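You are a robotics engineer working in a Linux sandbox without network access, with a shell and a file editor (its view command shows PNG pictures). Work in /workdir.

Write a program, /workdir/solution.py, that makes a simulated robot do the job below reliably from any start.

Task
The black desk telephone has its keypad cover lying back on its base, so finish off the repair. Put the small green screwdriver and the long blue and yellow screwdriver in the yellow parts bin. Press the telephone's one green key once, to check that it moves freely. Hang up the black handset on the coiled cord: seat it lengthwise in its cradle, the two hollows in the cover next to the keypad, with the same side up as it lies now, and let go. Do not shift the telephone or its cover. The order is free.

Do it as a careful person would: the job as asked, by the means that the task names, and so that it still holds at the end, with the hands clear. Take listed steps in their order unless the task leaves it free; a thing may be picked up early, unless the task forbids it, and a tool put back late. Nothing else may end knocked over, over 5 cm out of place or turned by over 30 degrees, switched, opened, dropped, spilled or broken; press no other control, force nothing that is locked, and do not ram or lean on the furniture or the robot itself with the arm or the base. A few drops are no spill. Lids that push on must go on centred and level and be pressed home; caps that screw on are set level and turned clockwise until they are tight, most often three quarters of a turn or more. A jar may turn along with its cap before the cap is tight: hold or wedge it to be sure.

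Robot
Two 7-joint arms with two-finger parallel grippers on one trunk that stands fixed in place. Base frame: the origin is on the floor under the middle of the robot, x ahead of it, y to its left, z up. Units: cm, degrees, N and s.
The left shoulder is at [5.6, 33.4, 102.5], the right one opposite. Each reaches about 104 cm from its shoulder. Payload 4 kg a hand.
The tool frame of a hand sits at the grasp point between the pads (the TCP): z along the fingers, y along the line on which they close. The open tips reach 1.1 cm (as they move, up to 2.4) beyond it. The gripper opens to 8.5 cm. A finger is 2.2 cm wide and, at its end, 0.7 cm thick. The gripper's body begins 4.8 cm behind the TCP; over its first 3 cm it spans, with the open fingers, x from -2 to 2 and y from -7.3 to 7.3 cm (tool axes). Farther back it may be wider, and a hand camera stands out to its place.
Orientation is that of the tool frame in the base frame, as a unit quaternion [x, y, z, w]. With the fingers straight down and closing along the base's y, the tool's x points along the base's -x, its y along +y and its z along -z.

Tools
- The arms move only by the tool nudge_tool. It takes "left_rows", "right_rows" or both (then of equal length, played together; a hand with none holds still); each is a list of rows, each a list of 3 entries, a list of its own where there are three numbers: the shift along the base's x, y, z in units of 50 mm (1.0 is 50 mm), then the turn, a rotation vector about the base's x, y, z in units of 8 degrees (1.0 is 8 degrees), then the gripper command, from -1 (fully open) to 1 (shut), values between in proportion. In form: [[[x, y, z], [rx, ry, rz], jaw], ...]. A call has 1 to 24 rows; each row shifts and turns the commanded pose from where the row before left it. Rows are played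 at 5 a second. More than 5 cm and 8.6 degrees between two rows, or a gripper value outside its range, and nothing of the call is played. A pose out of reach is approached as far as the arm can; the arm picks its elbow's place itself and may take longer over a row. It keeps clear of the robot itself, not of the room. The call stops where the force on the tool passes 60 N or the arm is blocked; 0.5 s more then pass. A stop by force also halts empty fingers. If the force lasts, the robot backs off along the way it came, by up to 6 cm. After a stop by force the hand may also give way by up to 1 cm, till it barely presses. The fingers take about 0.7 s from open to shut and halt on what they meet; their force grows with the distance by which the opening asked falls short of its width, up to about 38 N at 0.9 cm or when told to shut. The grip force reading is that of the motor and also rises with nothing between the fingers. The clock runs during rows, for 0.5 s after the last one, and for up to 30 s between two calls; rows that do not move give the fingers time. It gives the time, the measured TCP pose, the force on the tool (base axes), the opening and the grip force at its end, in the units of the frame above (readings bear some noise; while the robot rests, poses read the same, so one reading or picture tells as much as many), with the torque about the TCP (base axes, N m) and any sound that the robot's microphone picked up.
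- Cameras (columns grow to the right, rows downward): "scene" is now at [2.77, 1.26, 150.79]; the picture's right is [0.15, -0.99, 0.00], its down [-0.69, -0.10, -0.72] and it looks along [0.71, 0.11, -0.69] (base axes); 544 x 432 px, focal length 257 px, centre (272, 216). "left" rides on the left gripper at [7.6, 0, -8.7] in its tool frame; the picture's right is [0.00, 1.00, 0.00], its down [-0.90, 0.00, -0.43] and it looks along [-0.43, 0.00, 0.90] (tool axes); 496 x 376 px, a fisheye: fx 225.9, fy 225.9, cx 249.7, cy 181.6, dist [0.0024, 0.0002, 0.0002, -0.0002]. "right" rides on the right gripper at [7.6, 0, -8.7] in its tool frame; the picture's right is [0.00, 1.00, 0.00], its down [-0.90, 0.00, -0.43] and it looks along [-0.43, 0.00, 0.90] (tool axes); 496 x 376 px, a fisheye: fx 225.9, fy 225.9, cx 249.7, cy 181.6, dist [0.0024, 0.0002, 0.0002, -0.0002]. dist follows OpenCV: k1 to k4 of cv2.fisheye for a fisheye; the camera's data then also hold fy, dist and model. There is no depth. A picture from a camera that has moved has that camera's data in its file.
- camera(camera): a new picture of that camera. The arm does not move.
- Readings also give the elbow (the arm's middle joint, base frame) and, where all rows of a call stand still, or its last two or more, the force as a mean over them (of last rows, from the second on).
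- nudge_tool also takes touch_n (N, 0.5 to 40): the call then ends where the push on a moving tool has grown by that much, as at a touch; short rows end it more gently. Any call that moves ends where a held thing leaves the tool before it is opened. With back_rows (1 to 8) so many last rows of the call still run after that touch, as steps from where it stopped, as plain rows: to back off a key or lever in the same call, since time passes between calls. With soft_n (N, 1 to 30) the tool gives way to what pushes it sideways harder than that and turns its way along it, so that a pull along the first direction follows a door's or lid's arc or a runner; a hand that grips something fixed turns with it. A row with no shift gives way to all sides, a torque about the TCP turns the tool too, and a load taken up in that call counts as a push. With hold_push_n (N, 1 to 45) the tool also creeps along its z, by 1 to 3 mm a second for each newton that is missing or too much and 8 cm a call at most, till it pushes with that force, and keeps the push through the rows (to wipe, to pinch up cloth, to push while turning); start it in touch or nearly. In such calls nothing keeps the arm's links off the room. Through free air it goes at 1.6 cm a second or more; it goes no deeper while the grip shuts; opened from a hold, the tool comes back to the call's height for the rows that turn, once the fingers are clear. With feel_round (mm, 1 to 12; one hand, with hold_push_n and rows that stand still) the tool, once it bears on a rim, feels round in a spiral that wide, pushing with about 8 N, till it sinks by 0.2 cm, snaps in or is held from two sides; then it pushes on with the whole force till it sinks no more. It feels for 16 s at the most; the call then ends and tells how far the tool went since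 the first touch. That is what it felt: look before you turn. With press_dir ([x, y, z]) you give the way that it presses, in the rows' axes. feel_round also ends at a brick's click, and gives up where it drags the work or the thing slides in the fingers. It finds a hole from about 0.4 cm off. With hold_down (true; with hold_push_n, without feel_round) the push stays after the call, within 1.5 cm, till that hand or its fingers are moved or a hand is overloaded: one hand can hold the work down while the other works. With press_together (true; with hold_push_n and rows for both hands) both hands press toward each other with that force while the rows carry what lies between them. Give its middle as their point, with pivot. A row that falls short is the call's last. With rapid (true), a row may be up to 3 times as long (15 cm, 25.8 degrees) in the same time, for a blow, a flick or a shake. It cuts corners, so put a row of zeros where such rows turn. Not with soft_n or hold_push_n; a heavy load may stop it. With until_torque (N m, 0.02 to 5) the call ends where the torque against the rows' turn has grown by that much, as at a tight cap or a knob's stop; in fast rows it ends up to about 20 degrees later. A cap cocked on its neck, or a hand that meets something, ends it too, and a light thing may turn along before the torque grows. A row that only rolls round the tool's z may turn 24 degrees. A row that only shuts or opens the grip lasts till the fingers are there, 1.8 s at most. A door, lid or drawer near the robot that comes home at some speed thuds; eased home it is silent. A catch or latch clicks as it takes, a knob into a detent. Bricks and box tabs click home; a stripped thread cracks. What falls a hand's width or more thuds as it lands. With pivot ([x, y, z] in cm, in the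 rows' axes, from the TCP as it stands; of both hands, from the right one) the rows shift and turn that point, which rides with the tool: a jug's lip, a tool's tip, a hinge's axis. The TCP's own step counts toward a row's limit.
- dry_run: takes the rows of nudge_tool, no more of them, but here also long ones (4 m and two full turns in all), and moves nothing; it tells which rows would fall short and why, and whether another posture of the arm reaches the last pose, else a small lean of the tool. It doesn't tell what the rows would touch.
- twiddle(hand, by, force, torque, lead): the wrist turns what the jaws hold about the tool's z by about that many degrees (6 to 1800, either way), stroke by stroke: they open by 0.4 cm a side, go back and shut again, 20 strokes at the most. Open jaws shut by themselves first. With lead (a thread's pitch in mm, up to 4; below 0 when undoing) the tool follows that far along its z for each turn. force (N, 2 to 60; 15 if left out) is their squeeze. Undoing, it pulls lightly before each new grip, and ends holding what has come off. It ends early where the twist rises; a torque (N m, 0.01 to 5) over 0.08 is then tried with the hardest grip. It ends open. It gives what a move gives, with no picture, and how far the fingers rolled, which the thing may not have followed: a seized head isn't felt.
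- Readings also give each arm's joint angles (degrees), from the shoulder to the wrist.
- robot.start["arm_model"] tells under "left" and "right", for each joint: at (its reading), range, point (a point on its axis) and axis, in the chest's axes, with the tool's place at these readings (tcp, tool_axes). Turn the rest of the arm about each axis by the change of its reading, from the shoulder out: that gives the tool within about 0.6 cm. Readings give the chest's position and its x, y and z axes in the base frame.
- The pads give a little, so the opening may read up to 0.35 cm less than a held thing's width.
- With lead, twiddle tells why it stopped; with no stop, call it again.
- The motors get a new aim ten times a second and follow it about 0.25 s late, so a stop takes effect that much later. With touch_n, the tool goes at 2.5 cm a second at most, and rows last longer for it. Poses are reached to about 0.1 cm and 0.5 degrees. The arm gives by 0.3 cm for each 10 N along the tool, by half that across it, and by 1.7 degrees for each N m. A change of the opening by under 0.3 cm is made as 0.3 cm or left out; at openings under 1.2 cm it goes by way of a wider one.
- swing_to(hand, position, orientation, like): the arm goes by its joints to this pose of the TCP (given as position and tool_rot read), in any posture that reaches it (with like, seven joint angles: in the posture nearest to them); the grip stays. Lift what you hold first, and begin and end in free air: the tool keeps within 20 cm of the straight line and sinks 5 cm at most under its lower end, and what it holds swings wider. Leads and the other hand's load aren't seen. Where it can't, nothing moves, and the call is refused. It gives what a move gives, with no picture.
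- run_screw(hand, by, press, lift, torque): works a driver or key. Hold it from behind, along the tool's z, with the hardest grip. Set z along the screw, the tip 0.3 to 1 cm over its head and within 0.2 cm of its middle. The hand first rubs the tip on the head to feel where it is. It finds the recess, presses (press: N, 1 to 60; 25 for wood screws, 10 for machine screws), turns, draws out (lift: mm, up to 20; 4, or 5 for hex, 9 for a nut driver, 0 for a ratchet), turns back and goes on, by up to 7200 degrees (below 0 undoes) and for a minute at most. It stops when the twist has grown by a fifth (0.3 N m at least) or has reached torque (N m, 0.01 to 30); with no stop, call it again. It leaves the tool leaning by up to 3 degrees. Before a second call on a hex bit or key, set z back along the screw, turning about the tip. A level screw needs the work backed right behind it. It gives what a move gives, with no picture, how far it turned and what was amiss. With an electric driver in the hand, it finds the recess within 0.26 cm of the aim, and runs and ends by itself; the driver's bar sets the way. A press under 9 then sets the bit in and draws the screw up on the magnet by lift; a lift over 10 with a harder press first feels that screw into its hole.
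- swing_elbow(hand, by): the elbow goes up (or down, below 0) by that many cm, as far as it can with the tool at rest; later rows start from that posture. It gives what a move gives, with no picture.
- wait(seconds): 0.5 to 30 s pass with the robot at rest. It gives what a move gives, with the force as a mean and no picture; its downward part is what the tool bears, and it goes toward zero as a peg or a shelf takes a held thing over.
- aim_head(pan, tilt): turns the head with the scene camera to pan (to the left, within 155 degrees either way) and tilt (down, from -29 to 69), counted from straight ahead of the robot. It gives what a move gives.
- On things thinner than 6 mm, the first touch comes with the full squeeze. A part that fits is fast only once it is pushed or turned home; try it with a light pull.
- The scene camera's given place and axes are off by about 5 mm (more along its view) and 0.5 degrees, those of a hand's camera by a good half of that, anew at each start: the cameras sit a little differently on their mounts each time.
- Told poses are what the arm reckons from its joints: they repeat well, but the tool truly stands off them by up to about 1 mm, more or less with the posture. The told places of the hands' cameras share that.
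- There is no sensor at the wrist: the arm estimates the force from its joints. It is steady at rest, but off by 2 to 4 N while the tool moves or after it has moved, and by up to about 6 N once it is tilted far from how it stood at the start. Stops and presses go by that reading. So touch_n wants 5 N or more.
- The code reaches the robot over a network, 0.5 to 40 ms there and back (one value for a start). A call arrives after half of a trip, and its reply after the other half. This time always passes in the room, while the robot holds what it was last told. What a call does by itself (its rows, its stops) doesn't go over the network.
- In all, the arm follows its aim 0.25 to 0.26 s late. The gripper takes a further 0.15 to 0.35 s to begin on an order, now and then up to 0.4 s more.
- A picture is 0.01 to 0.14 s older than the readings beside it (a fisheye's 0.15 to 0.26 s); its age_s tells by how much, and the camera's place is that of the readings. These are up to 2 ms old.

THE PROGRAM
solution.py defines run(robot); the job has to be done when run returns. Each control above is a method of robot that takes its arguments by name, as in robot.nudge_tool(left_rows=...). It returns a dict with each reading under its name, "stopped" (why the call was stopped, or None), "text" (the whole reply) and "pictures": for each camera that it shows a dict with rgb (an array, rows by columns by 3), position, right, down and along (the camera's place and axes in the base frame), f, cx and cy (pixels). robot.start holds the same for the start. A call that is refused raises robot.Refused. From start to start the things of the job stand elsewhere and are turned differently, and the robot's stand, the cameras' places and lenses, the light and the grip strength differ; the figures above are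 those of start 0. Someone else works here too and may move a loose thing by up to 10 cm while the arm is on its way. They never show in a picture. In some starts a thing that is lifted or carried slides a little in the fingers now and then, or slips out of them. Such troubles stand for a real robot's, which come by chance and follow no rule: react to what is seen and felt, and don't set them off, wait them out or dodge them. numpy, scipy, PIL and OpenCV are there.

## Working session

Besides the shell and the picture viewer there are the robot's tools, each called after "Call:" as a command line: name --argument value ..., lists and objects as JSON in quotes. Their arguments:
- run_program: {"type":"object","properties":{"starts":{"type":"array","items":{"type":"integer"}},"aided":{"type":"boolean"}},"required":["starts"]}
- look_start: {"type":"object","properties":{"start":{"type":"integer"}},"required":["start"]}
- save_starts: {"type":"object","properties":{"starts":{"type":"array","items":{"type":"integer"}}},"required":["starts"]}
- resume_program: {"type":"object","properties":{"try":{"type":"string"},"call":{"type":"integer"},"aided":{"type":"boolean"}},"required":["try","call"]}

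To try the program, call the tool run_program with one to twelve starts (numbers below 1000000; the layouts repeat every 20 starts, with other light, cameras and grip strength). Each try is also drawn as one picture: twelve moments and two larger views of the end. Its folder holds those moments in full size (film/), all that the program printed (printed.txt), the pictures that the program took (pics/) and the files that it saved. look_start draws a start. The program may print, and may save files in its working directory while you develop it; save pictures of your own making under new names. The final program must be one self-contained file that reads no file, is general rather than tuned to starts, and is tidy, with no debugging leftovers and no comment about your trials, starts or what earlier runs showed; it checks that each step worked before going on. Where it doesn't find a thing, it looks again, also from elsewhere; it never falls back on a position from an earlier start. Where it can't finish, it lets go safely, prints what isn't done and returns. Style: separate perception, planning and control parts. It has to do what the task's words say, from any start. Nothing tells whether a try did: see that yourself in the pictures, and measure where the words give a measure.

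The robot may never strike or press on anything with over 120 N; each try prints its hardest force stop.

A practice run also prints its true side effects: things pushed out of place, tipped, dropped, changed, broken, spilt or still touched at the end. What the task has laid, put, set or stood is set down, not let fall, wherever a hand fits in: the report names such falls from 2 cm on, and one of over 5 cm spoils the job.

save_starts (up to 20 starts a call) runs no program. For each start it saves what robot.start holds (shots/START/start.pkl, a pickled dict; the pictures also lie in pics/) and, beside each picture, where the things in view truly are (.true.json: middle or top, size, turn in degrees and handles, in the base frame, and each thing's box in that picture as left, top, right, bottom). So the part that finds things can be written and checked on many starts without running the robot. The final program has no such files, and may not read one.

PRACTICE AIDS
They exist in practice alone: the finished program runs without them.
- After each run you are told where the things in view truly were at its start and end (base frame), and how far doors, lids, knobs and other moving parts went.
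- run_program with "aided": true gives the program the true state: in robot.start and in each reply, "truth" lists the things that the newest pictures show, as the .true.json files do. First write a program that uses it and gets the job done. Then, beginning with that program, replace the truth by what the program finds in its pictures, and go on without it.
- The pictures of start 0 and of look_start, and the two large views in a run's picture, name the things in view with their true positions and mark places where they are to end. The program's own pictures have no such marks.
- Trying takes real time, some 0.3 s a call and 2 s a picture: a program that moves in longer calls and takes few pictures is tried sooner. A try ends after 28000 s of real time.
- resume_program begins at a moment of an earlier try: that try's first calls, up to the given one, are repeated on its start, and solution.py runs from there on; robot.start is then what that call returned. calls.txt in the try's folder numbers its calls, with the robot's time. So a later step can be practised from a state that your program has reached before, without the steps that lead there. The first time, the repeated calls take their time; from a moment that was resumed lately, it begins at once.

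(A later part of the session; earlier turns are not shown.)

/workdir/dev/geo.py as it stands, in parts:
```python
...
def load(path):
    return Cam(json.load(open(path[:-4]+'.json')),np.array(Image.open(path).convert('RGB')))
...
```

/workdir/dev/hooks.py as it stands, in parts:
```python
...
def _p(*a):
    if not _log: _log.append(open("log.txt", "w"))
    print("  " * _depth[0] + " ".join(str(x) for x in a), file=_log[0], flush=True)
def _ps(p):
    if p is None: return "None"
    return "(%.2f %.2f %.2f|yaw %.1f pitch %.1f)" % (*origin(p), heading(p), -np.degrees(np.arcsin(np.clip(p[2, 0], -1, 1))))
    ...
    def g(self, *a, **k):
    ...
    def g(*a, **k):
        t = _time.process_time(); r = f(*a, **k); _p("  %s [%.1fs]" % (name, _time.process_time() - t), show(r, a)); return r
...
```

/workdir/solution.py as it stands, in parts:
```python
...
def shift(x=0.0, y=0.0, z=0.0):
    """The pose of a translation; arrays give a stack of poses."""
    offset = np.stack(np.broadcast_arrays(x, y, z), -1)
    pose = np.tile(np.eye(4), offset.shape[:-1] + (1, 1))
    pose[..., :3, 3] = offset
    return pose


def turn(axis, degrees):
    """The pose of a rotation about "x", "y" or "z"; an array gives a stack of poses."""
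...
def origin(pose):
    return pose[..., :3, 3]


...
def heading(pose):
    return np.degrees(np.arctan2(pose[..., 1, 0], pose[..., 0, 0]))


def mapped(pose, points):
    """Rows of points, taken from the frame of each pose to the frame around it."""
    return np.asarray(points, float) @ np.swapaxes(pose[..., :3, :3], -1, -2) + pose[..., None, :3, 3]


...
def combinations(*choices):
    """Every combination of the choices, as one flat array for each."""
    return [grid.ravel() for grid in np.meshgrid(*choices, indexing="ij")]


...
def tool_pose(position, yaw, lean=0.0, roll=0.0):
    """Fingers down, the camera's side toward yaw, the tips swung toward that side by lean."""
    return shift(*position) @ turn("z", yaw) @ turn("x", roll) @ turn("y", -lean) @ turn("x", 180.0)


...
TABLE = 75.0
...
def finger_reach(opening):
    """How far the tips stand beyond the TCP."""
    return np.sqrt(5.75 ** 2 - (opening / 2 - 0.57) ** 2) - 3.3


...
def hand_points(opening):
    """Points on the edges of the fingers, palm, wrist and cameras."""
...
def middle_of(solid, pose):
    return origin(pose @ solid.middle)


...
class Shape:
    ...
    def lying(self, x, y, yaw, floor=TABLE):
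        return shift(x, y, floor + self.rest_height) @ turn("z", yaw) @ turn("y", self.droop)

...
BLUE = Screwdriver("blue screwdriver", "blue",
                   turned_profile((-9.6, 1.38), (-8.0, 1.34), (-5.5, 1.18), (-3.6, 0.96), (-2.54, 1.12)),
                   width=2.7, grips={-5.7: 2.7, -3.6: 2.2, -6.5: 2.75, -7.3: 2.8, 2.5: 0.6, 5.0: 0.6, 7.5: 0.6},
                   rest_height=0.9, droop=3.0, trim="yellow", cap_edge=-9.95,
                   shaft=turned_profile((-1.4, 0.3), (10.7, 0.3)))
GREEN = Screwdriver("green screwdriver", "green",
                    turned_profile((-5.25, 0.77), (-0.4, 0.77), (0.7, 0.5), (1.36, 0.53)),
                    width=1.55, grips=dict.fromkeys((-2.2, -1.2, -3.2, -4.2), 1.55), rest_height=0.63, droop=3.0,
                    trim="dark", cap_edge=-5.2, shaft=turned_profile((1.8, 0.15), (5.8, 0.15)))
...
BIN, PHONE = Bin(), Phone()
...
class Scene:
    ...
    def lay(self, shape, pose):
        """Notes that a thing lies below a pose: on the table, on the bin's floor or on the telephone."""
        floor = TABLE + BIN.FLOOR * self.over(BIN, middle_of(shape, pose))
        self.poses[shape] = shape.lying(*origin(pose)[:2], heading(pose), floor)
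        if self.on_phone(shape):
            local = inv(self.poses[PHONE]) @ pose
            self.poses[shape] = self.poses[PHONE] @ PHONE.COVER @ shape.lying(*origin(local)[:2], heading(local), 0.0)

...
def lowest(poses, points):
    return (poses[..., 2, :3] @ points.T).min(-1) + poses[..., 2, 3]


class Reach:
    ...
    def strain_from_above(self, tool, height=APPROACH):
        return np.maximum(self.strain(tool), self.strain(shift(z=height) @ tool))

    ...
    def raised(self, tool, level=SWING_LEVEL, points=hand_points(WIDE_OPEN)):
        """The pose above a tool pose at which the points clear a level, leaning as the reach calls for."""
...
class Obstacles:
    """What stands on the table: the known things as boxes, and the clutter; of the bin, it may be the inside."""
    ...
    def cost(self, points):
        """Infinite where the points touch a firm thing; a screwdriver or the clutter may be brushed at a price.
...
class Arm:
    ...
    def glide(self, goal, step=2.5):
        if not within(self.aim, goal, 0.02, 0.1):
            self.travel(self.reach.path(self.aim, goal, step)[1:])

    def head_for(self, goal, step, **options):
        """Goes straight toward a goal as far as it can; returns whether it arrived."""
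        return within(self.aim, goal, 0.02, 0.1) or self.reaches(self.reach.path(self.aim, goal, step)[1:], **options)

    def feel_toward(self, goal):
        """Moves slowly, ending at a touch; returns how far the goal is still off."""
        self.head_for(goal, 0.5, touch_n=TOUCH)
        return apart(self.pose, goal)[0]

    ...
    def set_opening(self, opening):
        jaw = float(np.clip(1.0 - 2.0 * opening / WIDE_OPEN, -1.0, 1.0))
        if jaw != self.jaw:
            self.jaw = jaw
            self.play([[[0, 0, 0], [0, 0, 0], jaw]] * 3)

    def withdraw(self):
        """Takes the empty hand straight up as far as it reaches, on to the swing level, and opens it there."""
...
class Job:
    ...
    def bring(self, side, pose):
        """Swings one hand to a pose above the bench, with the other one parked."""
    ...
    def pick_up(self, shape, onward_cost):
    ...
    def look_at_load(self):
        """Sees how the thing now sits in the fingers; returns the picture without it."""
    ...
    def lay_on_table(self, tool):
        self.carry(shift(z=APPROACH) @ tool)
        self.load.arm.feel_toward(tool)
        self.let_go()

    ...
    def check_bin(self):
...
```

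```bash
cd /workdir && sed -n '/> stow/,$p' runs/042_start91/log.txt | grep -v "locate parts\|locate handset\|locate blue" | cut -c1-170 | head -60
```

```text
> stow green screwdriver
  > check_bin
    #24 swing_to R t=232 at [55.77, 16.43, 99.84] F [3.0, -0.7, 1.5] w 8.51 j3 -1
    #26 camera right
      locate green screwdriver None
      in bin []
  > pick_up green screwdriver function
    > hover_over green screwdriver function
      > find green screwdriver
        #27 swing_to R t=236 at [53.2, -0.42, 95.5] F [2.3, 1.2, 2.5] w 8.51 j3 1
        #29 camera right
          locate green screwdriver (57.33 0.78 75.63|yaw -137.7 pitch 3.0)
      > calibrate left
      #30 swing_to R t=246 at [26.02, -26.03, 117.92] F [2.9, -1.3, -0.2] w 8.51 j3 0
      #31 swing_to L t=250 at [59.39, 1.49, 95.94] F [-2.5, -1.2, -2.5] w 8.51 j3 2
      > refine left green screwdriver Grasp('left', -2.2, 180, 6) open 3.7 cost 2.01 tool (59.39 1.46 77.76|yaw 41.5 pitch -5.9)
        #33 camera left
          locate green screwdriver (57.36 0.74 75.63|yaw -137.2 pitch 3.0)
      < refine Grasp('left', -2.2, 180, 6) open 3.7 cost 1.94 tool (59.41 1.44 77.76|yaw 41.9 pitch -5.9)
      #34 nudge_tool L t=257 rows 3 at [59.39, 1.49, 95.95] F [-2.6, -1.1, -2.6] w 3.64 j3 2
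      #35 nudge_tool L t=259 rows 6 at [59.39, 1.44, 85.72] F [-2.6, 0.0, -0.3] w 3.64 j3 2
      > refine left green screwdriver Grasp('left', -2.2, 180, 6) open 3.7 cost 1.94 tool (59.41 1.44 77.76|yaw 41.9 pitch -5.9)
        #37 camera left
          locate green screwdriver (57.25 0.78 75.63|yaw -137.9 pitch 3.0)
      < refine Grasp('left', -2.2, 180, 6) open 3.7 cost 1.97 tool (59.32 1.45 77.76|yaw 41.3 pitch -5.9)
      #38 nudge_tool L t=265 rows 1 at [59.29, 1.44, 85.74] F [-2.0, -0.3, -0.6] w 3.64 j3 2
    < hover_over Grasp('left', -2.2, 180, 6) open 3.7 cost 1.97 tool (59.32 1.45 77.76|yaw 41.3 pitch -5.9)
    > close_on green screwdriver Grasp('left', -2.2, 180, 6) open 3.7 cost 1.97 tool (59.32 1.45 77.76|yaw 41.3 pitch -5.9)
      > feel_toward (59.32 1.45 77.75|yaw 41.3 pitch -5.9)
        #39 nudge_tool L t=270 rows 21 at [59.35, 1.39, 77.73] F [-1.6, -0.1, -0.2] w 3.64 j3 2
      < feel_toward 0.07
      #41 camera left
      #42 nudge_tool L t=272 rows 3 at [59.34, 1.39, 77.75] F [-1.8, 0.5, -0.5] w 1.51 j3 2
    < close_on True
    #43 nudge_tool L t=274 rows 7 at [59.29, 1.39, 85.73] F [-2.2, -1.0, -2.3] w 1.51 j3 2
  > lower_into_bin 3.50
    > look_at_load
      #45 camera left
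        fit_held [0.2s] told (57.61 0.27 83.61|yaw -137.8 pitch 2.7) fitted (57.55 0.35 83.62|yaw -139.5 pitch 2.7) rel (-0.01 -0.11 0.00|yaw -1.7 pitch 0.0) fit 0.97
    < look_at_load View
      into_bin Placement(0.23 tool (57.67 22.79 78.43|yaw -169.8 pitch -5.4) thing (59.56 23.56 76.33|yaw 8.3 pitch 3.0))
    > carry (57.39 22.51 92.23|yaw -169.8 pitch -5.4)
      #46 nudge_tool L t=277 rows 5 at [59.28, 1.37, 92.0] F [-1.0, -0.6, -3.2] w 1.51 j3 2
      #47 nudge_tool L t=282 rows 18 at [58.5, 10.28, 92.59] F [-1.4, -0.7, -1.3] w 1.51 j3 -17
      #48 nudge_tool L t=286 rows 18 at [57.53, 20.61, 92.16] F [-2.3, 0.2, -1.8] w 1.51 j3 -40
      #49 swing_elbow L t=287 at [57.56, 20.61, 92.11] F [-1.5, -0.9, -1.3] w 1.51 j3 -14
      #50 nudge_tool L t=289 rows 5 at [57.41, 22.46, 92.15] F [-2.9, -1.7, -2.5] w 1.51 j3 -19
    > look_at_load
      #52 camera left
        fit_held [0.2s] told (59.28 23.23 90.02|yaw 8.6 pitch 2.8) fitted (59.22 23.24 90.03|yaw 9.0 pitch 2.7) rel (-0.06 0.02 0.00|yaw 0.4 pitch 0.0) fit 0.98
    < look_at_load View
      into_bin Placement(0.26 tool (58.34 23.07 78.43|yaw -170.7 pitch -5.5) thing (60.17 23.82 76.34|yaw 7.8 pitch 3.0))
    > carry (58.06 22.79 92.23|yaw -170.7 pitch -5.5)
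      #53 nudge_tool L t=291 rows 1 at [58.02, 22.73, 92.12] F [-3.3, -1.7, -1.5] w 1.51 j3 -19
    > feel_toward (58.06 22.79 86.43|yaw -170.7 pitch -5.5)
      #54 nudge_tool L t=295 rows 16 at [58.03, 22.75, 86.33] F [-1.9, -0.2, -0.6] w 1.51 j3 -18
    < feel_toward 0.11
    > feel_toward (58.34 23.07 86.43|yaw -170.7 pitch -5.5)
      #55 nudge_tool L t=296 rows 2 at [58.3, 23.03, 86.36] F [-2.0, -0.2, -1.5] w 1.51 j3 -18
    < feel_toward 0.09
```

```bash
cd /workdir && cat > dev/flusher.py <<'E'


# ---- development only: first lays a screwdriver flush against the telephone or the bin ----
def _stage(job, shape, wall, gap, flip):
    """wall: frame with x along the wall and y pointing away from it."""
    r = shape.body[:, 3].max()
    f = wall @ shift(0, gap) @ turn("z", flip); target = shape.lying(*origin(f)[:2], heading(f))
    def onward(g):
        tool = shift(z=0.1) @ target @ inv(g.hold)
        return float(job.arms[g.side].reach.strain_from_above(tool) + Obstacles(job.scene, shape, clutter_weight=0).cost(mapped(tool, hand_points(g.width + 1.6))))
    job.pick_up(shape, onward); job.look_at_load()
    job.lay_on_table(shift(z=0.1) @ target @ inv(job.load.grasp.hold))
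    mid = mapped(inv(wall), [middle_of(shape, target)])[0]
    yaw, lean, roll = combinations((90, -90), np.arange(-36, 37, 3), (0, 6, -6))
    opening = 2.0; hand = hand_points(opening)
    tools = tool_pose(mapped(wall, [(mid[0], 2 * r + 1.15, 0)])[0], heading(wall) + yaw, lean, roll) @ shift(z=-finger_reach(opening))
    tools = shift(z=TABLE + 0.15 - lowest(tools, hand)) @ tools
    back = shift(*((gap + 1.0) * wall[:3, 1])); best = (np.inf,)
    for reach in job.reaches:
        c = (np.maximum(reach.strain_from_above(tools), reach.strain_from_above(back @ tools)) + np.abs(lean) / 20 + np.abs(roll) / 5
             + Obstacles(job.scene, shape, clutter_weight=0).cost(mapped(tools, hand)))
        if c.min() < best[0]: best = (c.min(), reach.side, tools[np.argmin(c)])
    _, side, tool = best
    arm = job.bring(side, job.arms[side].reach.raised(back @ tool)); arm.set_opening(opening)
    arm.glide(shift(z=8) @ back @ tool); arm.feel_toward(back @ tool); arm.head_for(tool, 0.2, touch_n=10); arm.glide(shift(*wall[:3, 1]) @ tool, 0.5); arm.withdraw()
    f = wall @ shift(0, r) @ turn("z", flip); job.scene.lay(shape, f)
    _p("! STAGED", shape.name, _ps(job.scene.poses[shape]))
_survey = Job.survey
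def _survey2(self):
    _survey(self)
    P, B = self.scene.poses[PHONE], self.scene.poses[BIN]
    self.key_pressed = self.hung_up = True
    k = int(round(self.robot.start["head pan, tilt"][0] * 10))
    shape, where, off, flip = CASES[k]
    self.check_bin(); B = self.scene.poses[BIN]
    wall, gap = {"back": (P @ shift(0, 11.45), 4.5), "bin": (B @ shift(7.25, 0) @ turn("z", -90), 8.0)}[where]
    self._only = shape
    print("case", shape.name, where, off, flip)
    _stage(self, shape, wall @ shift(off), gap, flip)
Job.survey = _survey2
_open = Job.open_steps
Job.open_steps = lambda self: {k: v for k, v in _open(self).items() if self._only.name in k}
E
python - <<'E'
import pickle
pans={i:int(round(pickle.load(open(f'/workdir/shots/{i}/start.pkl','rb'))['head pan, tilt'][0]*10)) for i in range(20)}
print(pans)
cases={11:'(GREEN,"back",0,0)',12:'(GREEN,"back",-1,180)',8:'(GREEN,"bin",0,0)',18:'(GREEN,"bin",0,180)',17:'(BLUE,"bin",-2,180)',14:'(BLUE,"back",0,0)'}
open('/workdir/dev/cases.py','w').write('CASES = {'+', '.join(f'{pans[i]}: {c}' for i,c in cases.items())+'}\n')
E
cat src/[a-f]_*.py dev/hooks.py dev/flusher.py dev/cases.py > solution.py; python -c "import solution"; cat dev/cases.py
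```

```text
{0: 86, 1: 210, 2: -20, 3: -52, 4: 66, 5: 132, 6: 69, 7: 130, 8: 59, 9: 114, 10: 139, 11: 19, 12: 102, 13: 36, 14: -6, 15: 100, 16: 126, 17: 134, 18: -6, 19: 167}
CASES = {19: (GREEN,"back",0,0), 102: (GREEN,"back",-1,180), 59: (GREEN,"bin",0,0), -6: (GREEN,"bin",0,180), 134: (BLUE,"bin",-2,180), -6: (BLUE,"back",0,0)}
```

Call:
run_program --starts '[11,12,8,18,17,14]' --aided true

```text
start 11: the program ran to its end; ended at 280 s after 115 calls; force stops 0; side effects: none; picture: runs/043_start11/film.png
truly, at the start (base frame, cm): green screwdriver middle [69.9, 6.7, 75.6], turned -155.0 degrees; parts bin middle [56.9, 18.8, 81.2], turned -45.0 degrees; blue screwdriver middle [66.0, -21.7, 75.9], turned -141.0 degrees; telephone handset middle [37.2, 3.5, 77.0], turned 166.0 degrees; handset cradle top [49.8, -13.4, 77.7], turned -45.0 degrees; coiled cord middle [42.7, 7.0, 75.5]; strip of black tape middle [30.6, -9.1, 75.0], turned -45.0 degrees; telephone cover middle [54.4, -16.3, 78.0], turned -45.0 degrees
truly, at the end (base frame, cm): green screwdriver middle [52.4, 15.8, 76.0], turned -96.0 degrees; parts bin middle [56.9, 18.8, 81.3], turned -45.0 degrees; blue screwdriver middle [66.0, -21.7, 75.9], turned -141.0 degrees; speaker key middle [54.2, -25.5, 78.2], slid to -0.0 (shut 0.0, open 0.2); telephone handset middle [37.2, 3.5, 77.0], turned 166.0 degrees; handset cradle top [49.8, -13.4, 77.7], turned -45.0 degrees
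truly, parts that move: glue gun trigger slides from 0 (shut) to 11 (open) mm: -0 at the start, -0 to -0 on the way, -0 at the end; speaker key slides from 0 (shut) to 2 (open) mm: -0 at the start, -0 to -0 on the way, -0 at the end; hold key slides from 0 (shut) to 2 (open) mm: -0 at the start, -0 to -0 on the way, -0 at the end; memory one key slides from 0 (shut) to 2 (open) mm: -0 at the start, -0 to -0 on the way, -0 at the end; two key slides from 0 (shut) to 2 (open) mm: -0 at the start, -0 to -0 on the way, -0 at the end; mute key slides from 0 (shut) to 2 (open) mm: -0 at the start, -0 to -0 on the way, -0 at the end; exit key slides from 0 (shut) to 2 (open) mm: -0 at the start, -0 to -0 on the way, -0 at the end; three key slides from 0 (shut) to 2 (open) mm: -0 at the start, -0 to -0 on the way, -0 at the end
case green screwdriver back 0 0
Done.
cpu 38 s

start 12: the program ran to its end; ended at 284 s after 113 calls; force stops 0; side effects: none; picture: runs/043_start12/film.png
truly, at the start (base frame, cm): green screwdriver middle [71.0, 12.3, 75.6], turned 95.0 degrees; parts bin middle [60.5, 22.3, 81.2], turned -45.0 degrees; blue screwdriver middle [69.5, -18.2, 75.9], turned -141.0 degrees; telephone handset middle [40.8, 7.0, 77.0], turned 166.0 degrees; handset cradle top [53.4, -9.9, 77.7], turned -45.0 degrees; telephone cover middle [57.9, -12.8, 78.0], turned -45.0 degrees; strip of black tape middle [34.1, -5.6, 75.0], turned -45.0 degrees; telephone base middle [59.6, -11.3, 76.7], turned -46.0 degrees
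truly, at the end (base frame, cm): green screwdriver middle [56.3, 19.5, 76.0], turned -102.0 degrees; parts bin middle [60.5, 22.3, 81.3], turned -45.0 degrees; blue screwdriver middle [69.5, -18.2, 75.9], turned -141.0 degrees; speaker key middle [59.8, -18.4, 78.1], slid to -0.0 (shut 0.0, open 0.2); telephone handset middle [40.8, 7.0, 77.0], turned 166.0 degrees; handset cradle top [49.1, -11.3, 77.7], turned -9.0 degrees
truly, parts that move: multimeter dial turns from 0 (shut) to 90 (open) degrees: -0 at the start, -0 to -0 on the way, -0 at the end; glue gun trigger slides from 0 (shut) to 11 (open) mm: -0 at the start, -0 to -0 on the way, -0 at the end; speaker key slides from 0 (shut) to 2 (open) mm: -0 at the start, -0 to -0 on the way, -0 at the end; two key slides from 0 (shut) to 2 (open) mm: -0 at the start, -0 to -0 on the way, -0 at the end; hold key slides from 0 (shut) to 2 (open) mm: -0 at the start, -0 to -0 on the way, -0 at the end; one key slides from 0 (shut) to 2 (open) mm: -0 at the start, -0 to -0 on the way, -0 at the end; mute key slides from 0 (shut) to 2 (open) mm: -0 at the start, -0 to -0 on the way, -0 at the end; memory one key slides from 0 (shut) to 2 (open) mm: -0 at the start, -0 to -0 on the way, -0 at the end
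case green screwdriver back -1 180
Done.
cpu 37 s

start 8: the program ran to its end; ended at 229 s after 93 calls; force stops 0; side effects: none; picture: runs/043_start8/film.png
truly, at the start (base frame, cm): green screwdriver middle [69.3, 7.6, 75.6], turned 33.0 degrees; parts bin middle [56.9, 25.8, 81.2], turned -45.0 degrees; blue screwdriver middle [66.0, -14.7, 75.9], turned -141.0 degrees; speaker key middle [54.2, -18.4, 78.2], slid to -0.0 (shut 0.0, open 0.2); telephone handset middle [37.2, 10.6, 77.0], turned 166.0 degrees; handset cradle top [49.8, -6.3, 77.7], turned -45.0 degrees; star key middle [49.2, -13.5, 78.2], slid to -0.0 (shut 0.0, open 0.2); zero key middle [50.8, -15.1, 78.2], slid to -0.0 (shut 0.0, open 0.2); seven key middle [50.5, -12.2, 78.3], slid to -0.0 (shut 0.0, open 0.2); eight key middle [52.1, -13.8, 78.3], slid to -0.0 (shut 0.0, open 0.2); hash key middle [52.4, -16.7, 78.2], slid to -0.0 (shut 0.0, open 0.2); four key middle [51.8, -10.9, 78.5], slid to -0.0 (shut 0.0, open 0.2); nine key middle [53.7, -15.4, 78.3], slid to -0.0 (shut 0.0, open 0.2); five key middle [53.4, -12.5, 78.5], slid to -0.0 (shut 0.0, open 0.2); one key middle [53.1, -9.7, 78.7], slid to -0.0 (shut 0.0, open 0.2); six key middle [55.0, -14.1, 78.5], slid to -0.0 (shut 0.0, open 0.2)
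truly, at the end (base frame, cm): green screwdriver middle [52.5, 22.9, 76.0], turned -96.0 degrees; parts bin middle [56.9, 25.8, 81.3], turned -45.0 degrees; blue screwdriver middle [66.0, -14.7, 75.9], turned -141.0 degrees; speaker key middle [54.2, -18.4, 78.2], slid to -0.0 (shut 0.0, open 0.2); telephone handset middle [37.2, 10.6, 77.0], turned 166.0 degrees; handset cradle top [49.8, -6.3, 77.7], turned -45.0 degrees
truly, parts that move: speaker key slides from 0 (shut) to 2 (open) mm: -0 at the start, -0 to -0 on the way, -0 at the end; star key slides from 0 (shut) to 2 (open) mm: -0 at the start, -0 to -0 on the way, -0 at the end; zero key slides from 0 (shut) to 2 (open) mm: -0 at the start, -0 to -0 on the way, -0 at the end; seven key slides from 0 (shut) to 2 (open) mm: -0 at the start, -0 to -0 on the way, -0 at the end; eight key slides from 0 (shut) to 2 (open) mm: -0 at the start, -0 to -0 on the way, -0 at the end; hash key slides from 0 (shut) to 2 (open) mm: -0 at the start, -0 to -0 on the way, -0 at the end; four key slides from 0 (shut) to 2 (open) mm: -0 at the start, -0 to -0 on the way, -0 at the end; nine key slides from 0 (shut) to 2 (open) mm: -0 at the start, -0 to -0 on the way, -0 at the end
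case green screwdriver bin 0 0
Could not survey the bench: not enough values to unpack (expected 3, got 1)
Done.
cpu 36 s

start 18: the program ran to its end; ended at 297 s after 119 calls; force stops 0; side effects: none; picture: runs/043_start18/film.png
truly, at the start (base frame, cm): green screwdriver middle [65.2, 8.9, 75.6], turned 64.0 degrees; parts bin middle [56.9, 25.8, 81.2], turned -45.0 degrees; blue screwdriver middle [66.0, -14.7, 75.9], turned -141.0 degrees; speaker key middle [54.2, -18.4, 78.2], slid to -0.0 (shut 0.0, open 0.2); telephone handset middle [37.2, 10.6, 77.0], turned 166.0 degrees; handset cradle top [49.8, -6.3, 77.7], turned -45.0 degrees; coiled cord middle [42.7, 14.0, 75.5]; hook switch middle [54.7, -1.4, 78.6], slid to -0.0 (shut 0.0, open 0.6); star key middle [49.2, -13.5, 78.2], slid to -0.0 (shut 0.0, open 0.2); seven key middle [50.5, -12.2, 78.3], slid to -0.0 (shut 0.0, open 0.2); zero key middle [50.8, -15.1, 78.2], slid to -0.0 (shut 0.0, open 0.2); strip of black tape middle [30.6, -2.0, 75.0], turned -45.0 degrees; four key middle [51.8, -10.9, 78.5], slid to -0.0 (shut 0.0, open 0.2); eight key middle [52.1, -13.8, 78.3], slid to -0.0 (shut 0.0, open 0.2); hash key middle [52.4, -16.7, 78.2], slid to -0.0 (shut 0.0, open 0.2); five key middle [53.4, -12.5, 78.5], slid to -0.0 (shut 0.0, open 0.2)
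truly, at the end (base frame, cm): green screwdriver middle [65.2, 8.9, 75.6], turned 64.0 degrees; parts bin middle [56.9, 25.8, 81.3], turned -45.0 degrees; blue screwdriver middle [57.3, 26.8, 76.3], turned 15.0 degrees; speaker key middle [54.2, -18.4, 78.2], slid to -0.0 (shut 0.0, open 0.2); telephone handset middle [37.2, 10.6, 77.0], turned 166.0 degrees; handset cradle top [49.8, -6.3, 77.7], turned -45.0 degrees
truly, parts that move: speaker key slides from 0 (shut) to 2 (open) mm: -0 at the start, -0 to -0 on the way, -0 at the end; hook switch slides from 0 (shut) to 6 (open) mm: -0 at the start, -0 to -0 on the way, -0 at the end; star key slides from 0 (shut) to 2 (open) mm: -0 at the start, -0 to -0 on the way, -0 at the end; seven key slides from 0 (shut) to 2 (open) mm: -0 at the start, -0 to -0 on the way, -0 at the end; zero key slides from 0 (shut) to 2 (open) mm: -0 at the start, -0 to -0 on the way, -0 at the end; four key slides from 0 (shut) to 2 (open) mm: -0 at the start, -0 to -0 on the way, -0 at the end; eight key slides from 0 (shut) to 2 (open) mm: -0 at the start, -0 to -0 on the way, -0 at the end; hash key slides from 0 (shut) to 2 (open) mm: -0 at the start, -0 to -0 on the way, -0 at the end
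case blue screwdriver back 0 0
Could not survey the bench: it slipped out of the fingers
Done.
cpu 57 s

start 17: the program ran to its end; ended at 308 s after 115 calls; force stops 0; side effects: none; picture: runs/043_start17/film.png
truly, at the start (base frame, cm): green screwdriver middle [71.7, 0.3, 75.6], turned -132.0 degrees; parts bin middle [60.4, 22.3, 81.2], turned -45.0 degrees; blue screwdriver middle [69.5, -18.2, 75.9], turned -141.0 degrees; telephone handset middle [40.8, 7.0, 77.0], turned 166.0 degrees; handset cradle top [53.4, -9.8, 77.7], turned -45.0 degrees; coiled cord middle [46.3, 10.5, 75.5]; strip of black tape middle [34.1, -5.5, 75.0], turned -45.0 degrees
truly, at the end (base frame, cm): green screwdriver middle [71.7, 0.3, 75.6], turned -132.0 degrees; parts bin middle [60.4, 22.3, 81.3], turned -45.0 degrees; blue screwdriver middle [59.9, 22.6, 76.3], turned -165.0 degrees; speaker key middle [57.8, -21.9, 78.2], slid to -0.0 (shut 0.0, open 0.2); telephone handset middle [40.8, 7.0, 77.0], turned 166.0 degrees; handset cradle top [53.4, -9.8, 77.7], turned -45.0 degrees
truly, parts that move: speaker key slides from 0 (shut) to 2 (open) mm: -0 at the start, -0 to -0 on the way, -0 at the end; hold key slides from 0 (shut) to 2 (open) mm: -0 at the start, -0 to -0 on the way, -0 at the end; memory one key slides from 0 (shut) to 2 (open) mm: -0 at the start, -0 to -0 on the way, -0 at the end; exit key slides from 0 (shut) to 2 (open) mm: -0 at the start, -0 to -0 on the way, -0 at the end; mute key slides from 0 (shut) to 2 (open) mm: -0 at the start, -0 to -0 on the way, -0 at the end; two key slides from 0 (shut) to 2 (open) mm: -0 at the start, -0 to -0 on the way, -0 at the end; delete key slides from 0 (shut) to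 2 (open) mm: -0 at the start, -0 to -0 on the way, -0 at the end; volume key slides from 0 (shut) to 2 (open) mm: -0 at the start, -0 to -0 on the way, -0 at the end
case blue screwdriver bin -2 180
Could not survey the bench: the fingers did not get hold of the blue screwdriver
Done.
cpu 55 s

start 14: the program ran to its end; ended at 404 s after 177 calls; force stops 0; side effects: none; picture: runs/043_start14/film.png
truly, at the start (base frame, cm): green screwdriver middle [73.7, 13.7, 75.6], turned 122.0 degrees; parts bin middle [60.4, 22.3, 81.2], turned -45.0 degrees; blue screwdriver middle [69.5, -18.2, 75.9], turned -141.0 degrees; telephone handset middle [40.8, 7.0, 77.0], turned 166.0 degrees; handset cradle top [53.4, -9.8, 77.7], turned -45.0 degrees; star key middle [52.8, -17.1, 78.2], slid to -0.0 (shut 0.0, open 0.2); zero key middle [54.4, -18.6, 78.2], slid to -0.0 (shut 0.0, open 0.2); seven key middle [54.1, -15.8, 78.3], slid to -0.0 (shut 0.0, open 0.2); eight key middle [55.6, -17.3, 78.3], slid to -0.0 (shut 0.0, open 0.2); telephone cover middle [57.9, -12.8, 78.0], turned -45.0 degrees; strip of black tape middle [34.1, -5.5, 75.0], turned -45.0 degrees; telephone base middle [59.6, -11.3, 76.7], turned -46.0 degrees; coiled cord middle [46.3, 10.5, 75.5]; smartphone middle [70.2, -28.6, 79.5], turned -40.0 degrees
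truly, at the end (base frame, cm): green screwdriver middle [73.7, 13.7, 75.6], turned 122.0 degrees; parts bin middle [60.4, 22.3, 81.3], turned -45.0 degrees; blue screwdriver middle [60.6, 22.6, 76.3], turned 13.0 degrees; speaker key middle [57.7, -21.9, 78.2], slid to -0.0 (shut 0.0, open 0.2); telephone handset middle [40.8, 7.0, 77.0], turned 166.0 degrees; handset cradle top [53.4, -9.8, 77.7], turned -45.0 degrees
truly, parts that move: star key slides from 0 (shut) to 2 (open) mm: -0 at the start, -0 to -0 on the way, -0 at the end; zero key slides from 0 (shut) to 2 (open) mm: -0 at the start, -0 to -0 on the way, -0 at the end; seven key slides from 0 (shut) to 2 (open) mm: -0 at the start, -0 to -0 on the way, -0 at the end; eight key slides from 0 (shut) to 2 (open) mm: -0 at the start, -0 to -0 on the way, -0 at the end; multimeter dial turns from 0 (shut) to 90 (open) degrees: -0 at the start, -0 to -0 on the way, -0 at the end; speaker key slides from 0 (shut) to 2 (open) mm: -0 at the start, -0 to -0 on the way, -0 at the end; hold key slides from 0 (shut) to 2 (open) mm: -0 at the start, -0 to -0 on the way, -0 at the end; memory one key slides from 0 (shut) to 2 (open) mm: -0 at the start, -0 to -0 on the way, -0 at the end
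case blue screwdriver back 0 0
Could not put the blue screwdriver in the bin: the fingers did not get hold of the blue screwdriver
Done.
cpu 89 s
```

```bash
cd /workdir && ls runs | tail -20 && ls runs/043_start12 && cut -c1-220 runs/043_start12/log.txt | head -150
```

```text
039_start91
039_start92
039_start93
039_start94
039_start95
039_start96
039_start97
039_start98
039_start99
040_start91
040_start98
040_start99
041_start99
042_start91
043_start11
043_start12
043_start14
043_start17
043_start18
043_start8
calls.txt
film
film.png
log.txt
pics
printed.txt
solution.py
> survey
  #1 nudge_tool L t=2 rows 6 at [25.93, 26.09, 118.03] F [-0.6, -0.2, -0.4] w 8.53 j3 2
  #2 swing_to L t=12 at [25.97, 26.06, 118.02] F [-0.5, -0.8, 0.6] w 8.53 j3 -0
  #3 nudge_tool R t=14 rows 7 at [25.91, -26.0, 117.94] F [1.6, 0.3, -0.6] w 8.53 j3 -26
  #4 swing_to R t=24 at [26.03, -26.01, 118.02] F [0.2, -0.1, -0.3] w 8.53 j3 0
  #5 camera scene
    locate telephone (57.19 -13.31 75.00|yaw -45.0 pitch -0.0)
    locate parts bin (59.43 21.95 75.00|yaw -45.0 pitch -0.0)
    locate handset (39.86 6.50 78.00|yaw -104.6 pitch -0.0)
  > calibrate left
    #6 swing_to L t=32 at [57.41, -15.24, 95.42] F [-2.7, -0.6, 0.8] w 8.53 j3 -3
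    #8 camera left
    > measure_keypad left View
        phone (57.81 -13.36 75.00|yaw -45.2 pitch -0.0) keys 17 {'left': [0.0, -0.0, -0.05, 0.0, 0.0, -0.0]}
    < measure_keypad True
    #9 swing_to L t=42 at [55.58, -18.61, 95.42] F [0.4, -1.7, -0.6] w 8.53 j3 0
    #11 camera left
    > measure_keypad left View
        phone (57.96 -12.95 75.00|yaw -45.2 pitch -0.0) keys 17 {'left': [-0.01, 0.31, -0.11, -0.25, -0.01, -0.0]}
    < measure_keypad True
    #12 swing_to L t=47 at [55.34, -15.67, 103.53] F [-1.4, 0.1, -0.7] w 8.53 j3 -2
    #14 camera left
    > measure_keypad left View
        phone (57.96 -12.95 75.00|yaw -45.2 pitch -0.0) keys 13 {'left': [0.01, 0.26, -0.1, -0.34, -0.06, 0.0]}
    < measure_keypad True
  > calibrate right
    #15 swing_to L t=52 at [25.95, 26.01, 118.03] F [0.6, -2.3, -0.7] w 8.53 j3 1
    #16 swing_to R t=56 at [55.24, -15.69, 95.45] F [0.3, 2.2, -2.0] w 8.53 j3 2
    #18 camera right
    > measure_keypad right View
        phone (57.96 -12.95 75.00|yaw -45.2 pitch -0.0) keys 17 {'left': [0.01, 0.26, -0.1, -0.34, -0.06, 0.01], 'right': [0.08, -0.09, -0.07, 0.09, 0.09, -0.01]}
    < measure_keypad True
    #19 swing_to R t=67 at [56.68, -20.71, 95.52] F [0.0, -0.1, 0.0] w 8.53 j3 -2
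    #21 camera right
    > measure_keypad right View
        phone (57.97 -12.92 75.00|yaw -45.2 pitch -0.0) keys 17 {'left': [0.02, 0.25, -0.13, -0.38, -0.12, -0.02], 'right': [0.05, -0.08, -0.05, 0.08, 0.05, -0.04]}
    < measure_keypad True
    #22 swing_to R t=74 at [54.62, -18.52, 103.58] F [1.8, 0.1, -0.8] w 8.53 j3 -1
    #24 camera right
    > measure_keypad right View
        phone (57.97 -12.92 75.00|yaw -45.2 pitch -0.0) keys 17 {'left': [0.02, 0.25, -0.13, -0.38, -0.12, -0.02], 'right': [-0.06, -0.17, -0.06, -0.13, 0.26, -0.04]}
    < measure_keypad True
> check_bin
  #25 swing_to R t=78 at [57.42, 19.88, 99.92] F [1.6, 1.6, -0.9] w 8.53 j3 -1
  #27 camera right
    locate parts bin (60.38 22.23 75.00|yaw -44.9 pitch -0.0)
    locate blue screwdriver None
    locate green screwdriver (71.06 11.89 75.63|yaw 93.6 pitch 3.0)
    in bin []
> pick_up green screwdriver function
  > hover_over green screwdriver function
    > find green screwdriver
      #28 swing_to R t=83 at [68.61, 8.51, 95.39] F [0.7, 0.7, -1.8] w 8.53 j3 1
      #30 camera right
        locate green screwdriver (71.01 12.01 75.63|yaw 94.5 pitch 3.0)
        locate parts bin (60.30 22.47 75.00|yaw -45.3 pitch -0.0)
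        locate blue screwdriver None
    > calibrate left
    #31 swing_to R t=91 at [26.06, -26.02, 118.02] F [0.0, 1.8, -0.8] w 8.53 j3 0
    #32 swing_to L t=96 at [71.23, 9.98, 95.37] F [-2.1, -0.5, 0.5] w 8.53 j3 -1
    > refine left green screwdriver Grasp('left', -2.2, 180, 6) open 3.0 cost 0.60 tool (71.16 10.00 77.53|yaw -85.5 pitch -6.0)
      #34 camera left
        locate green screwdriver (70.93 11.96 75.63|yaw 97.0 pitch 3.0)
        locate parts bin (60.30 22.47 75.00|yaw -45.3 pitch -0.0)
    < refine Grasp('left', -2.2, 180, 6) open 3.0 cost 0.60 tool (71.17 9.97 77.53|yaw -83.0 pitch -6.0)
    #35 nudge_tool L t=103 rows 3 at [71.22, 9.98, 95.39] F [-2.2, -0.7, 0.4] w 2.93 j3 -1
    #36 nudge_tool L t=104 rows 6 at [71.09, 9.96, 85.58] F [-1.2, -1.0, 0.9] w 2.93 j3 -1 | green [-3.4, -0.1, 9.7] span 2.1
    > refine left green screwdriver Grasp('left', -2.2, 180, 6) open 3.0 cost 0.60 tool (71.17 9.97 77.53|yaw -83.0 pitch -6.0)
      #38 camera left
        locate green screwdriver (70.92 12.03 75.63|yaw 96.9 pitch 3.0)
        locate parts bin (60.30 22.47 75.00|yaw -45.3 pitch -0.0)
    < refine Grasp('left', -2.2, 180, 6) open 3.0 cost 0.60 tool (71.16 10.04 77.53|yaw -83.1 pitch -6.0)
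    #39 nudge_tool L t=110 rows 1 at [71.08, 10.11, 85.54] F [-0.4, -1.2, 0.2] w 2.93 j3 -1 | green [-3.2, -0.2, 9.6] span 2.1
  < hover_over Grasp('left', -2.2, 180, 6) open 3.0 cost 0.60 tool (71.16 10.04 77.53|yaw -83.1 pitch -6.0)
  > close_on green screwdriver Grasp('left', -2.2, 180, 6) open 3.0 cost 0.60 tool (71.16 10.04 77.53|yaw -83.1 pitch -6.0)
    > feel_toward (71.16 10.03 77.48|yaw -83.1 pitch -6.0)
      #40 nudge_tool L t=115 rows 21 at [71.1, 10.1, 77.51] F [-0.6, -1.2, -0.1] w 2.93 j3 -2 | green [-2.4, -0.2, 1.7] span 2.1
    < feel_toward 0.10
    #42 camera left
    #43 nudge_tool L t=117 rows 1 at [71.11, 10.1, 77.54] F [-0.7, -0.9, 0.1] w 2.93 j3 -2 | green [-2.4, -0.1, 1.7] span 2.1
    #44 nudge_tool L t=118 rows 3 at [71.11, 10.1, 77.54] F [-0.7, -1.3, -0.3] w 1.53 j3 -2 | green [-2.3, -0.0, 1.6] span 2.1
  < close_on True
  #45 nudge_tool L t=120 rows 7 at [71.05, 10.09, 85.51] F [-0.4, -1.3, -0.5] w 1.53 j3 0 | green [-2.3, -0.1, 1.7] span 2.1
> look_at_load
  #47 camera left
    fit_held [0.1s] told (70.82 12.08 83.59|yaw 96.8 pitch 3.2) fitted (70.89 11.96 83.60|yaw 95.7 pitch 3.2) rel (-0.13 -0.06 -0.00|yaw -1.1 pitch 0.0) fit 0.96
< look_at_load View
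> lay_on_table (69.90 -2.32 77.62|yaw -44.1 pitch -6.0)
  > carry (69.90 -2.32 85.62|yaw -44.1 pitch -6.0)
    #48 nudge_tool L t=123 rows 8 at [69.81, -2.27, 85.67] F [-0.1, -1.4, -0.1] w 1.53 j3 9 | green [-2.4, -0.1, 1.6] span 2.0
  > feel_toward (69.90 -2.32 77.62|yaw -44.1 pitch -6.0)
    #49 nudge_tool L t=128 rows 21 at [69.81, -2.29, 77.61] F [-0.7, -1.8, -0.9] w 1.53 j3 8 | green [-2.4, -0.1, 1.7] span 2.0
  < feel_toward 0.09
  > let_go
    #50 nudge_tool L t=130 rows 3 at [69.81, -2.29, 77.61] F [-0.5, -1.8, -0.5] w 3.12 j3 8 | green [-2.4, -0.2, 1.8] span 2.1
    #51 nudge_tool L t=133 rows 12 at [69.81, -2.26, 91.16] F [-0.3, -1.0, 0.2] w 3.12 j3 8
    #52 nudge_tool L t=134 rows 2 at [69.77, -2.26, 95.48] F [-0.3, -1.6, -1.7] w 3.12 j3 8
    #53 nudge_tool L t=136 rows 3 at [69.8, -2.28, 95.49] F [-0.3, -1.3, -1.5] w 8.53 j3 8
#54 swing_to L t=140 at [25.97, 26.03, 118.0] F [-0.3, -1.4, 0.0] w 8.53 j3 1
#55 swing_to R t=143 at [72.27, 0.05, 95.39] F [-0.6, 0.5, -0.6] w 8.53 j3 -3
#56 nudge_tool R t=145 rows 3 at [72.27, 0.03, 95.44] F [-0.7, 0.6, -0.6] w 2.00 j3 -3
#57 nudge_tool R t=147 rows 6 at [72.2, 0.07, 85.78] F [-0.4, -0.8, -1.1] w 2.00 j3 -3 | green [-4.8, -2.2, 9.5] span 2.1
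> feel_toward (72.24 0.05 77.73|yaw 44.8 pitch -9.0)
  #58 nudge_tool R t=152 rows 21 at [72.16, -0.0, 77.78] F [0.5, 0.3, 0.3] w 2.00 j3 -0 | green [-3.4, -2.2, 1.6] span 2.1
< feel_toward 0.11
#59 nudge_tool R t=157 rows 24 at [69.41, -2.72, 77.82] F [1.5, 1.2, -1.5] w 2.00 j3 -1 | green [-1.7, -2.3, 1.9] span 1.7
#60 nudge_tool R t=160 rows 12 at [68.32, -3.77, 77.78] F [2.7, 1.6, -0.2] w 2.00 j3 -1 | green [-1.8, -2.4, 1.8] span 1.7
#61 nudge_tool R t=161 rows 3 at [68.98, -3.11, 77.8] F [0.8, -0.1, -0.1] w 2.00 j3 -1 | green [-2.7, -2.4, 1.8] span 2.1
#62 nudge_tool R t=165 rows 16 at [68.98, -3.11, 95.4] F [1.1, 0.4, -1.6] w 2.00 j3 -1
#63 nudge_tool R t=167 rows 3 at [68.97, -3.11, 95.39] F [1.1, 0.3, -1.6] w 8.53 j3 -1
! STAGED green screwdriver (65.94 -3.60 75.63|yaw 134.8 pitch 3.0)
> stow green screwdriver
  > check_bin
    #64 swing_to R t=169 at [58.25, 20.42, 99.96] F [0.5, 0.7, -2.6] w 8.53 j3 0
    #66 camera right
      locate parts bin (60.33 22.23 75.00|yaw -44.8 pitch -0.0)
      locate blue screwdriver None
      in bin []
  > pick_up green screwdriver function
    > hover_over green screwdriver function
      > find green screwdriver
        #67 swing_to R t=173 at [64.57, -6.11, 95.49] F [0.0, 0.4, -1.2] w 8.53 j3 1
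        #69 camera right
          locate green screwdriver (65.65 -3.37 75.63|yaw 134.0 pitch 3.0)
          locate parts bin (60.46 22.19 75.00|yaw -44.8 pitch -0.0)
          locate blue screwdriver (78.05 -10.69 75.90|yaw 49.7 pitch 3.0)
      > push_free green screwdriver
        #70 swing_to R t=184 at [71.42, -8.35, 95.41] F [0.7, 0.0, -1.2] w 8.53 j3 -2
        #71 nudge_tool R t=186 rows 3 at [71.42, -8.33, 95.42] F [0.7, 0.0, -1.3] w 0.00 j3 -2
        #72 nudge_tool R t=187 rows 5 at [71.37, -8.21, 86.14] F [0.8, 1.6, -1.2] w 0.00 j3 -2
        > feel_toward (71.39 -8.29 78.05|yaw 44.0 pitch -0.0)
          #73 nudge_tool R t=192 rows 21 at [71.37, -8.27, 78.04] F [0.1, 1.4, -2.1] w 0.00 j3 1 | green [-0.6, -7.7, 2.4] span 2.1 | blue  [-8.2, 5.9, 2.1] span 4.0
        < feel_toward 0.03
        > feel_toward (61.66 1.77 78.05|yaw 44.0 pitch -0.0)
          #74 nudge_tool R t=197 rows 24 at [64.66, -1.32, 78.02] F [1.5, 0.0, -0.7] w 0.00 j3 1 | green [-1.0, -7.2, 2.3] span 2.0
          #75 nudge_tool R t=200 rows 13 at [61.67, 1.76, 78.03] F [1.7, 0.3, -1.7] w 0.00 j3 1 | green [-1.5, -7.1, 2.3] span 1.7
        < feel_toward 0.02
        #76 nudge_tool R t=204 rows 15 at [61.61, 1.76, 95.11] F [0.4, -0.7, -1.0] w 0.00 j3 0
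        #77 nudge_tool R t=206 rows 3 at [61.62, 1.77, 95.12] F [0.6, -0.9, -0.8] w 8.48 j3 0
    > hover_over green screwdriver function
      > find green screwdriver
        #78 swing_to R t=209 at [54.86, 3.62, 95.52] F [2.0, 0.2, -2.4] w 8.53 j3 1
        #80 camera right
          locate green screwdriver (55.80 5.75 75.63|yaw 138.7 pitch 3.0)
          locate parts bin (60.49 22.28 75.00|yaw -44.8 pitch -0.0)
          locate blue screwdriver (78.81 -11.45 75.90|yaw 37.8 pitch 3.0)
      > calibrate left
      #81 swing_to R t=218 at [26.04, -26.02, 117.97] F [0.9, -0.7, -1.9] w 8.48 j3 1
      #82 swing_to L t=222 at [57.49, 4.23, 95.17] F [-0.5, -0.7, 0.6] w 8.53 j3 -0
      > refine left green screwdriver Grasp('left', -2.2, 180, 0) open 3.0 cost 0.48 tool (57.46 4.30 77.43|yaw -41.3 pitch -0.0)
```

```bash
cd /workdir && cat dev/flusher.py dev/cases.py dev/build.sh dev/q1.py; wc -l src/*
```

```text
# ---- development only: first lays a screwdriver flush against the telephone or the bin ----
def _stage(job, shape, wall, gap, flip):
    """wall: frame with x along the wall and y pointing away from it."""
    r = shape.body[:, 3].max()
    f = wall @ shift(0, gap) @ turn("z", flip); target = shape.lying(*origin(f)[:2], heading(f))
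    def onward(g):
        tool = shift(z=0.1) @ target @ inv(g.hold)
        return float(job.arms[g.side].reach.strain_from_above(tool) + Obstacles(job.scene, shape, clutter_weight=0).cost(mapped(tool, hand_points(g.width + 1.6))))
    job.pick_up(shape, onward); job.look_at_load()
    job.lay_on_table(shift(z=0.1) @ target @ inv(job.load.grasp.hold))
    mid = mapped(inv(wall), [middle_of(shape, target)])[0]
    yaw, lean, roll = combinations((90, -90), np.arange(-36, 37, 3), (0, 6, -6))
    opening = 2.0; hand = hand_points(opening)
    tools = tool_pose(mapped(wall, [(mid[0], 2 * r + 1.15, 0)])[0], heading(wall) + yaw, lean, roll) @ shift(z=-finger_reach(opening))
    tools = shift(z=TABLE + 0.15 - lowest(tools, hand)) @ tools
    back = shift(*((gap + 1.0) * wall[:3, 1])); best = (np.inf,)
    for reach in job.reaches:
        c = (np.maximum(reach.strain_from_above(tools), reach.strain_from_above(back @ tools)) + np.abs(lean) / 20 + np.abs(roll) / 5
             + Obstacles(job.scene, shape, clutter_weight=0).cost(mapped(tools, hand)))
        if c.min() < best[0]: best = (c.min(), reach.side, tools[np.argmin(c)])
    _, side, tool = best
    arm = job.bring(side, job.arms[side].reach.raised(back @ tool)); arm.set_opening(opening)
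    arm.glide(shift(z=8) @ back @ tool); arm.feel_toward(back @ tool); arm.head_for(tool, 0.2, touch_n=10); arm.glide(shift(*wall[:3, 1]) @ tool, 0.5); arm.withdraw()
    f = wall @ shift(0, r) @ turn("z", flip); job.scene.lay(shape, f)
    _p("! STAGED", shape.name, _ps(job.scene.poses[shape]))
_survey = Job.survey
def _survey2(self):
    _survey(self)
    P, B = self.scene.poses[PHONE], self.scene.poses[BIN]
    self.key_pressed = self.hung_up = True
    k = int(round(self.robot.start["head pan, tilt"][0] * 10))
    shape, where, off, flip = CASES[k]
    self.check_bin(); B = self.scene.poses[BIN]
    wall, gap = {"back": (P @ shift(0, 11.45), 4.5), "bin": (B @ shift(7.25, 0) @ turn("z", -90), 8.0)}[where]
    self._only = shape
    print("case", shape.name, where, off, flip)
    _stage(self, shape, wall @ shift(off), gap, flip)
Job.survey = _survey2
_open = Job.open_steps
Job.open_steps = lambda self: {k: v for k, v in _open(self).items() if self._only.name in k}
CASES = {19: (GREEN,"back",0,0), 102: (GREEN,"back",-1,180), 59: (GREEN,"bin",0,0), -6: (GREEN,"bin",0,180), 134: (BLUE,"bin",-2,180), -6: (BLUE,"back",0,0)}
#!/bin/bash
cd /workdir
if [ "$1" = final ]; then cat src/[a-f]_*.py > solution.py; else cat src/[a-f]_*.py dev/hooks.py > solution.py; fi
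python -c "import ast,sys; ast.parse(open('solution.py').read())" && python -c "import solution" && wc -l solution.py
import sys, json, glob, numpy as np
sys.path.insert(0,'/workdir')
from solution import *
from PIL import Image
def load(f):
    d=json.load(open(f[:-4]+'.json')); d['rgb']=np.array(Image.open(f).convert('RGB')); return View(d)
if __name__=='__main__':
    for f in sorted(glob.glob(f'runs/{sys.argv[1]}/pics/*.png')):
        if 'scene' in f or '000_' in f: continue
        v=load(f); p=detect_phone(v)
        tool=v.told@inv(CAMERA_MOUNT)
        s=''
        if p is not None:
            kp=key_pixels(v,p); p,_=fit_keypad([('x',v,kp)],p); s='phone %.2f %.2f yaw %.1f keys %d'%(*origin(p)[:2],heading(p),len(kp))
        print(f.split('/')[-1],np.round(origin(tool),1),s)
  101 src/a_geometry.py
  205 src/b_shapes.py
  591 src/c_perception.py
  479 src/d_planning.py
  162 src/e_control.py
  411 src/f_job.py
 1949 total
```

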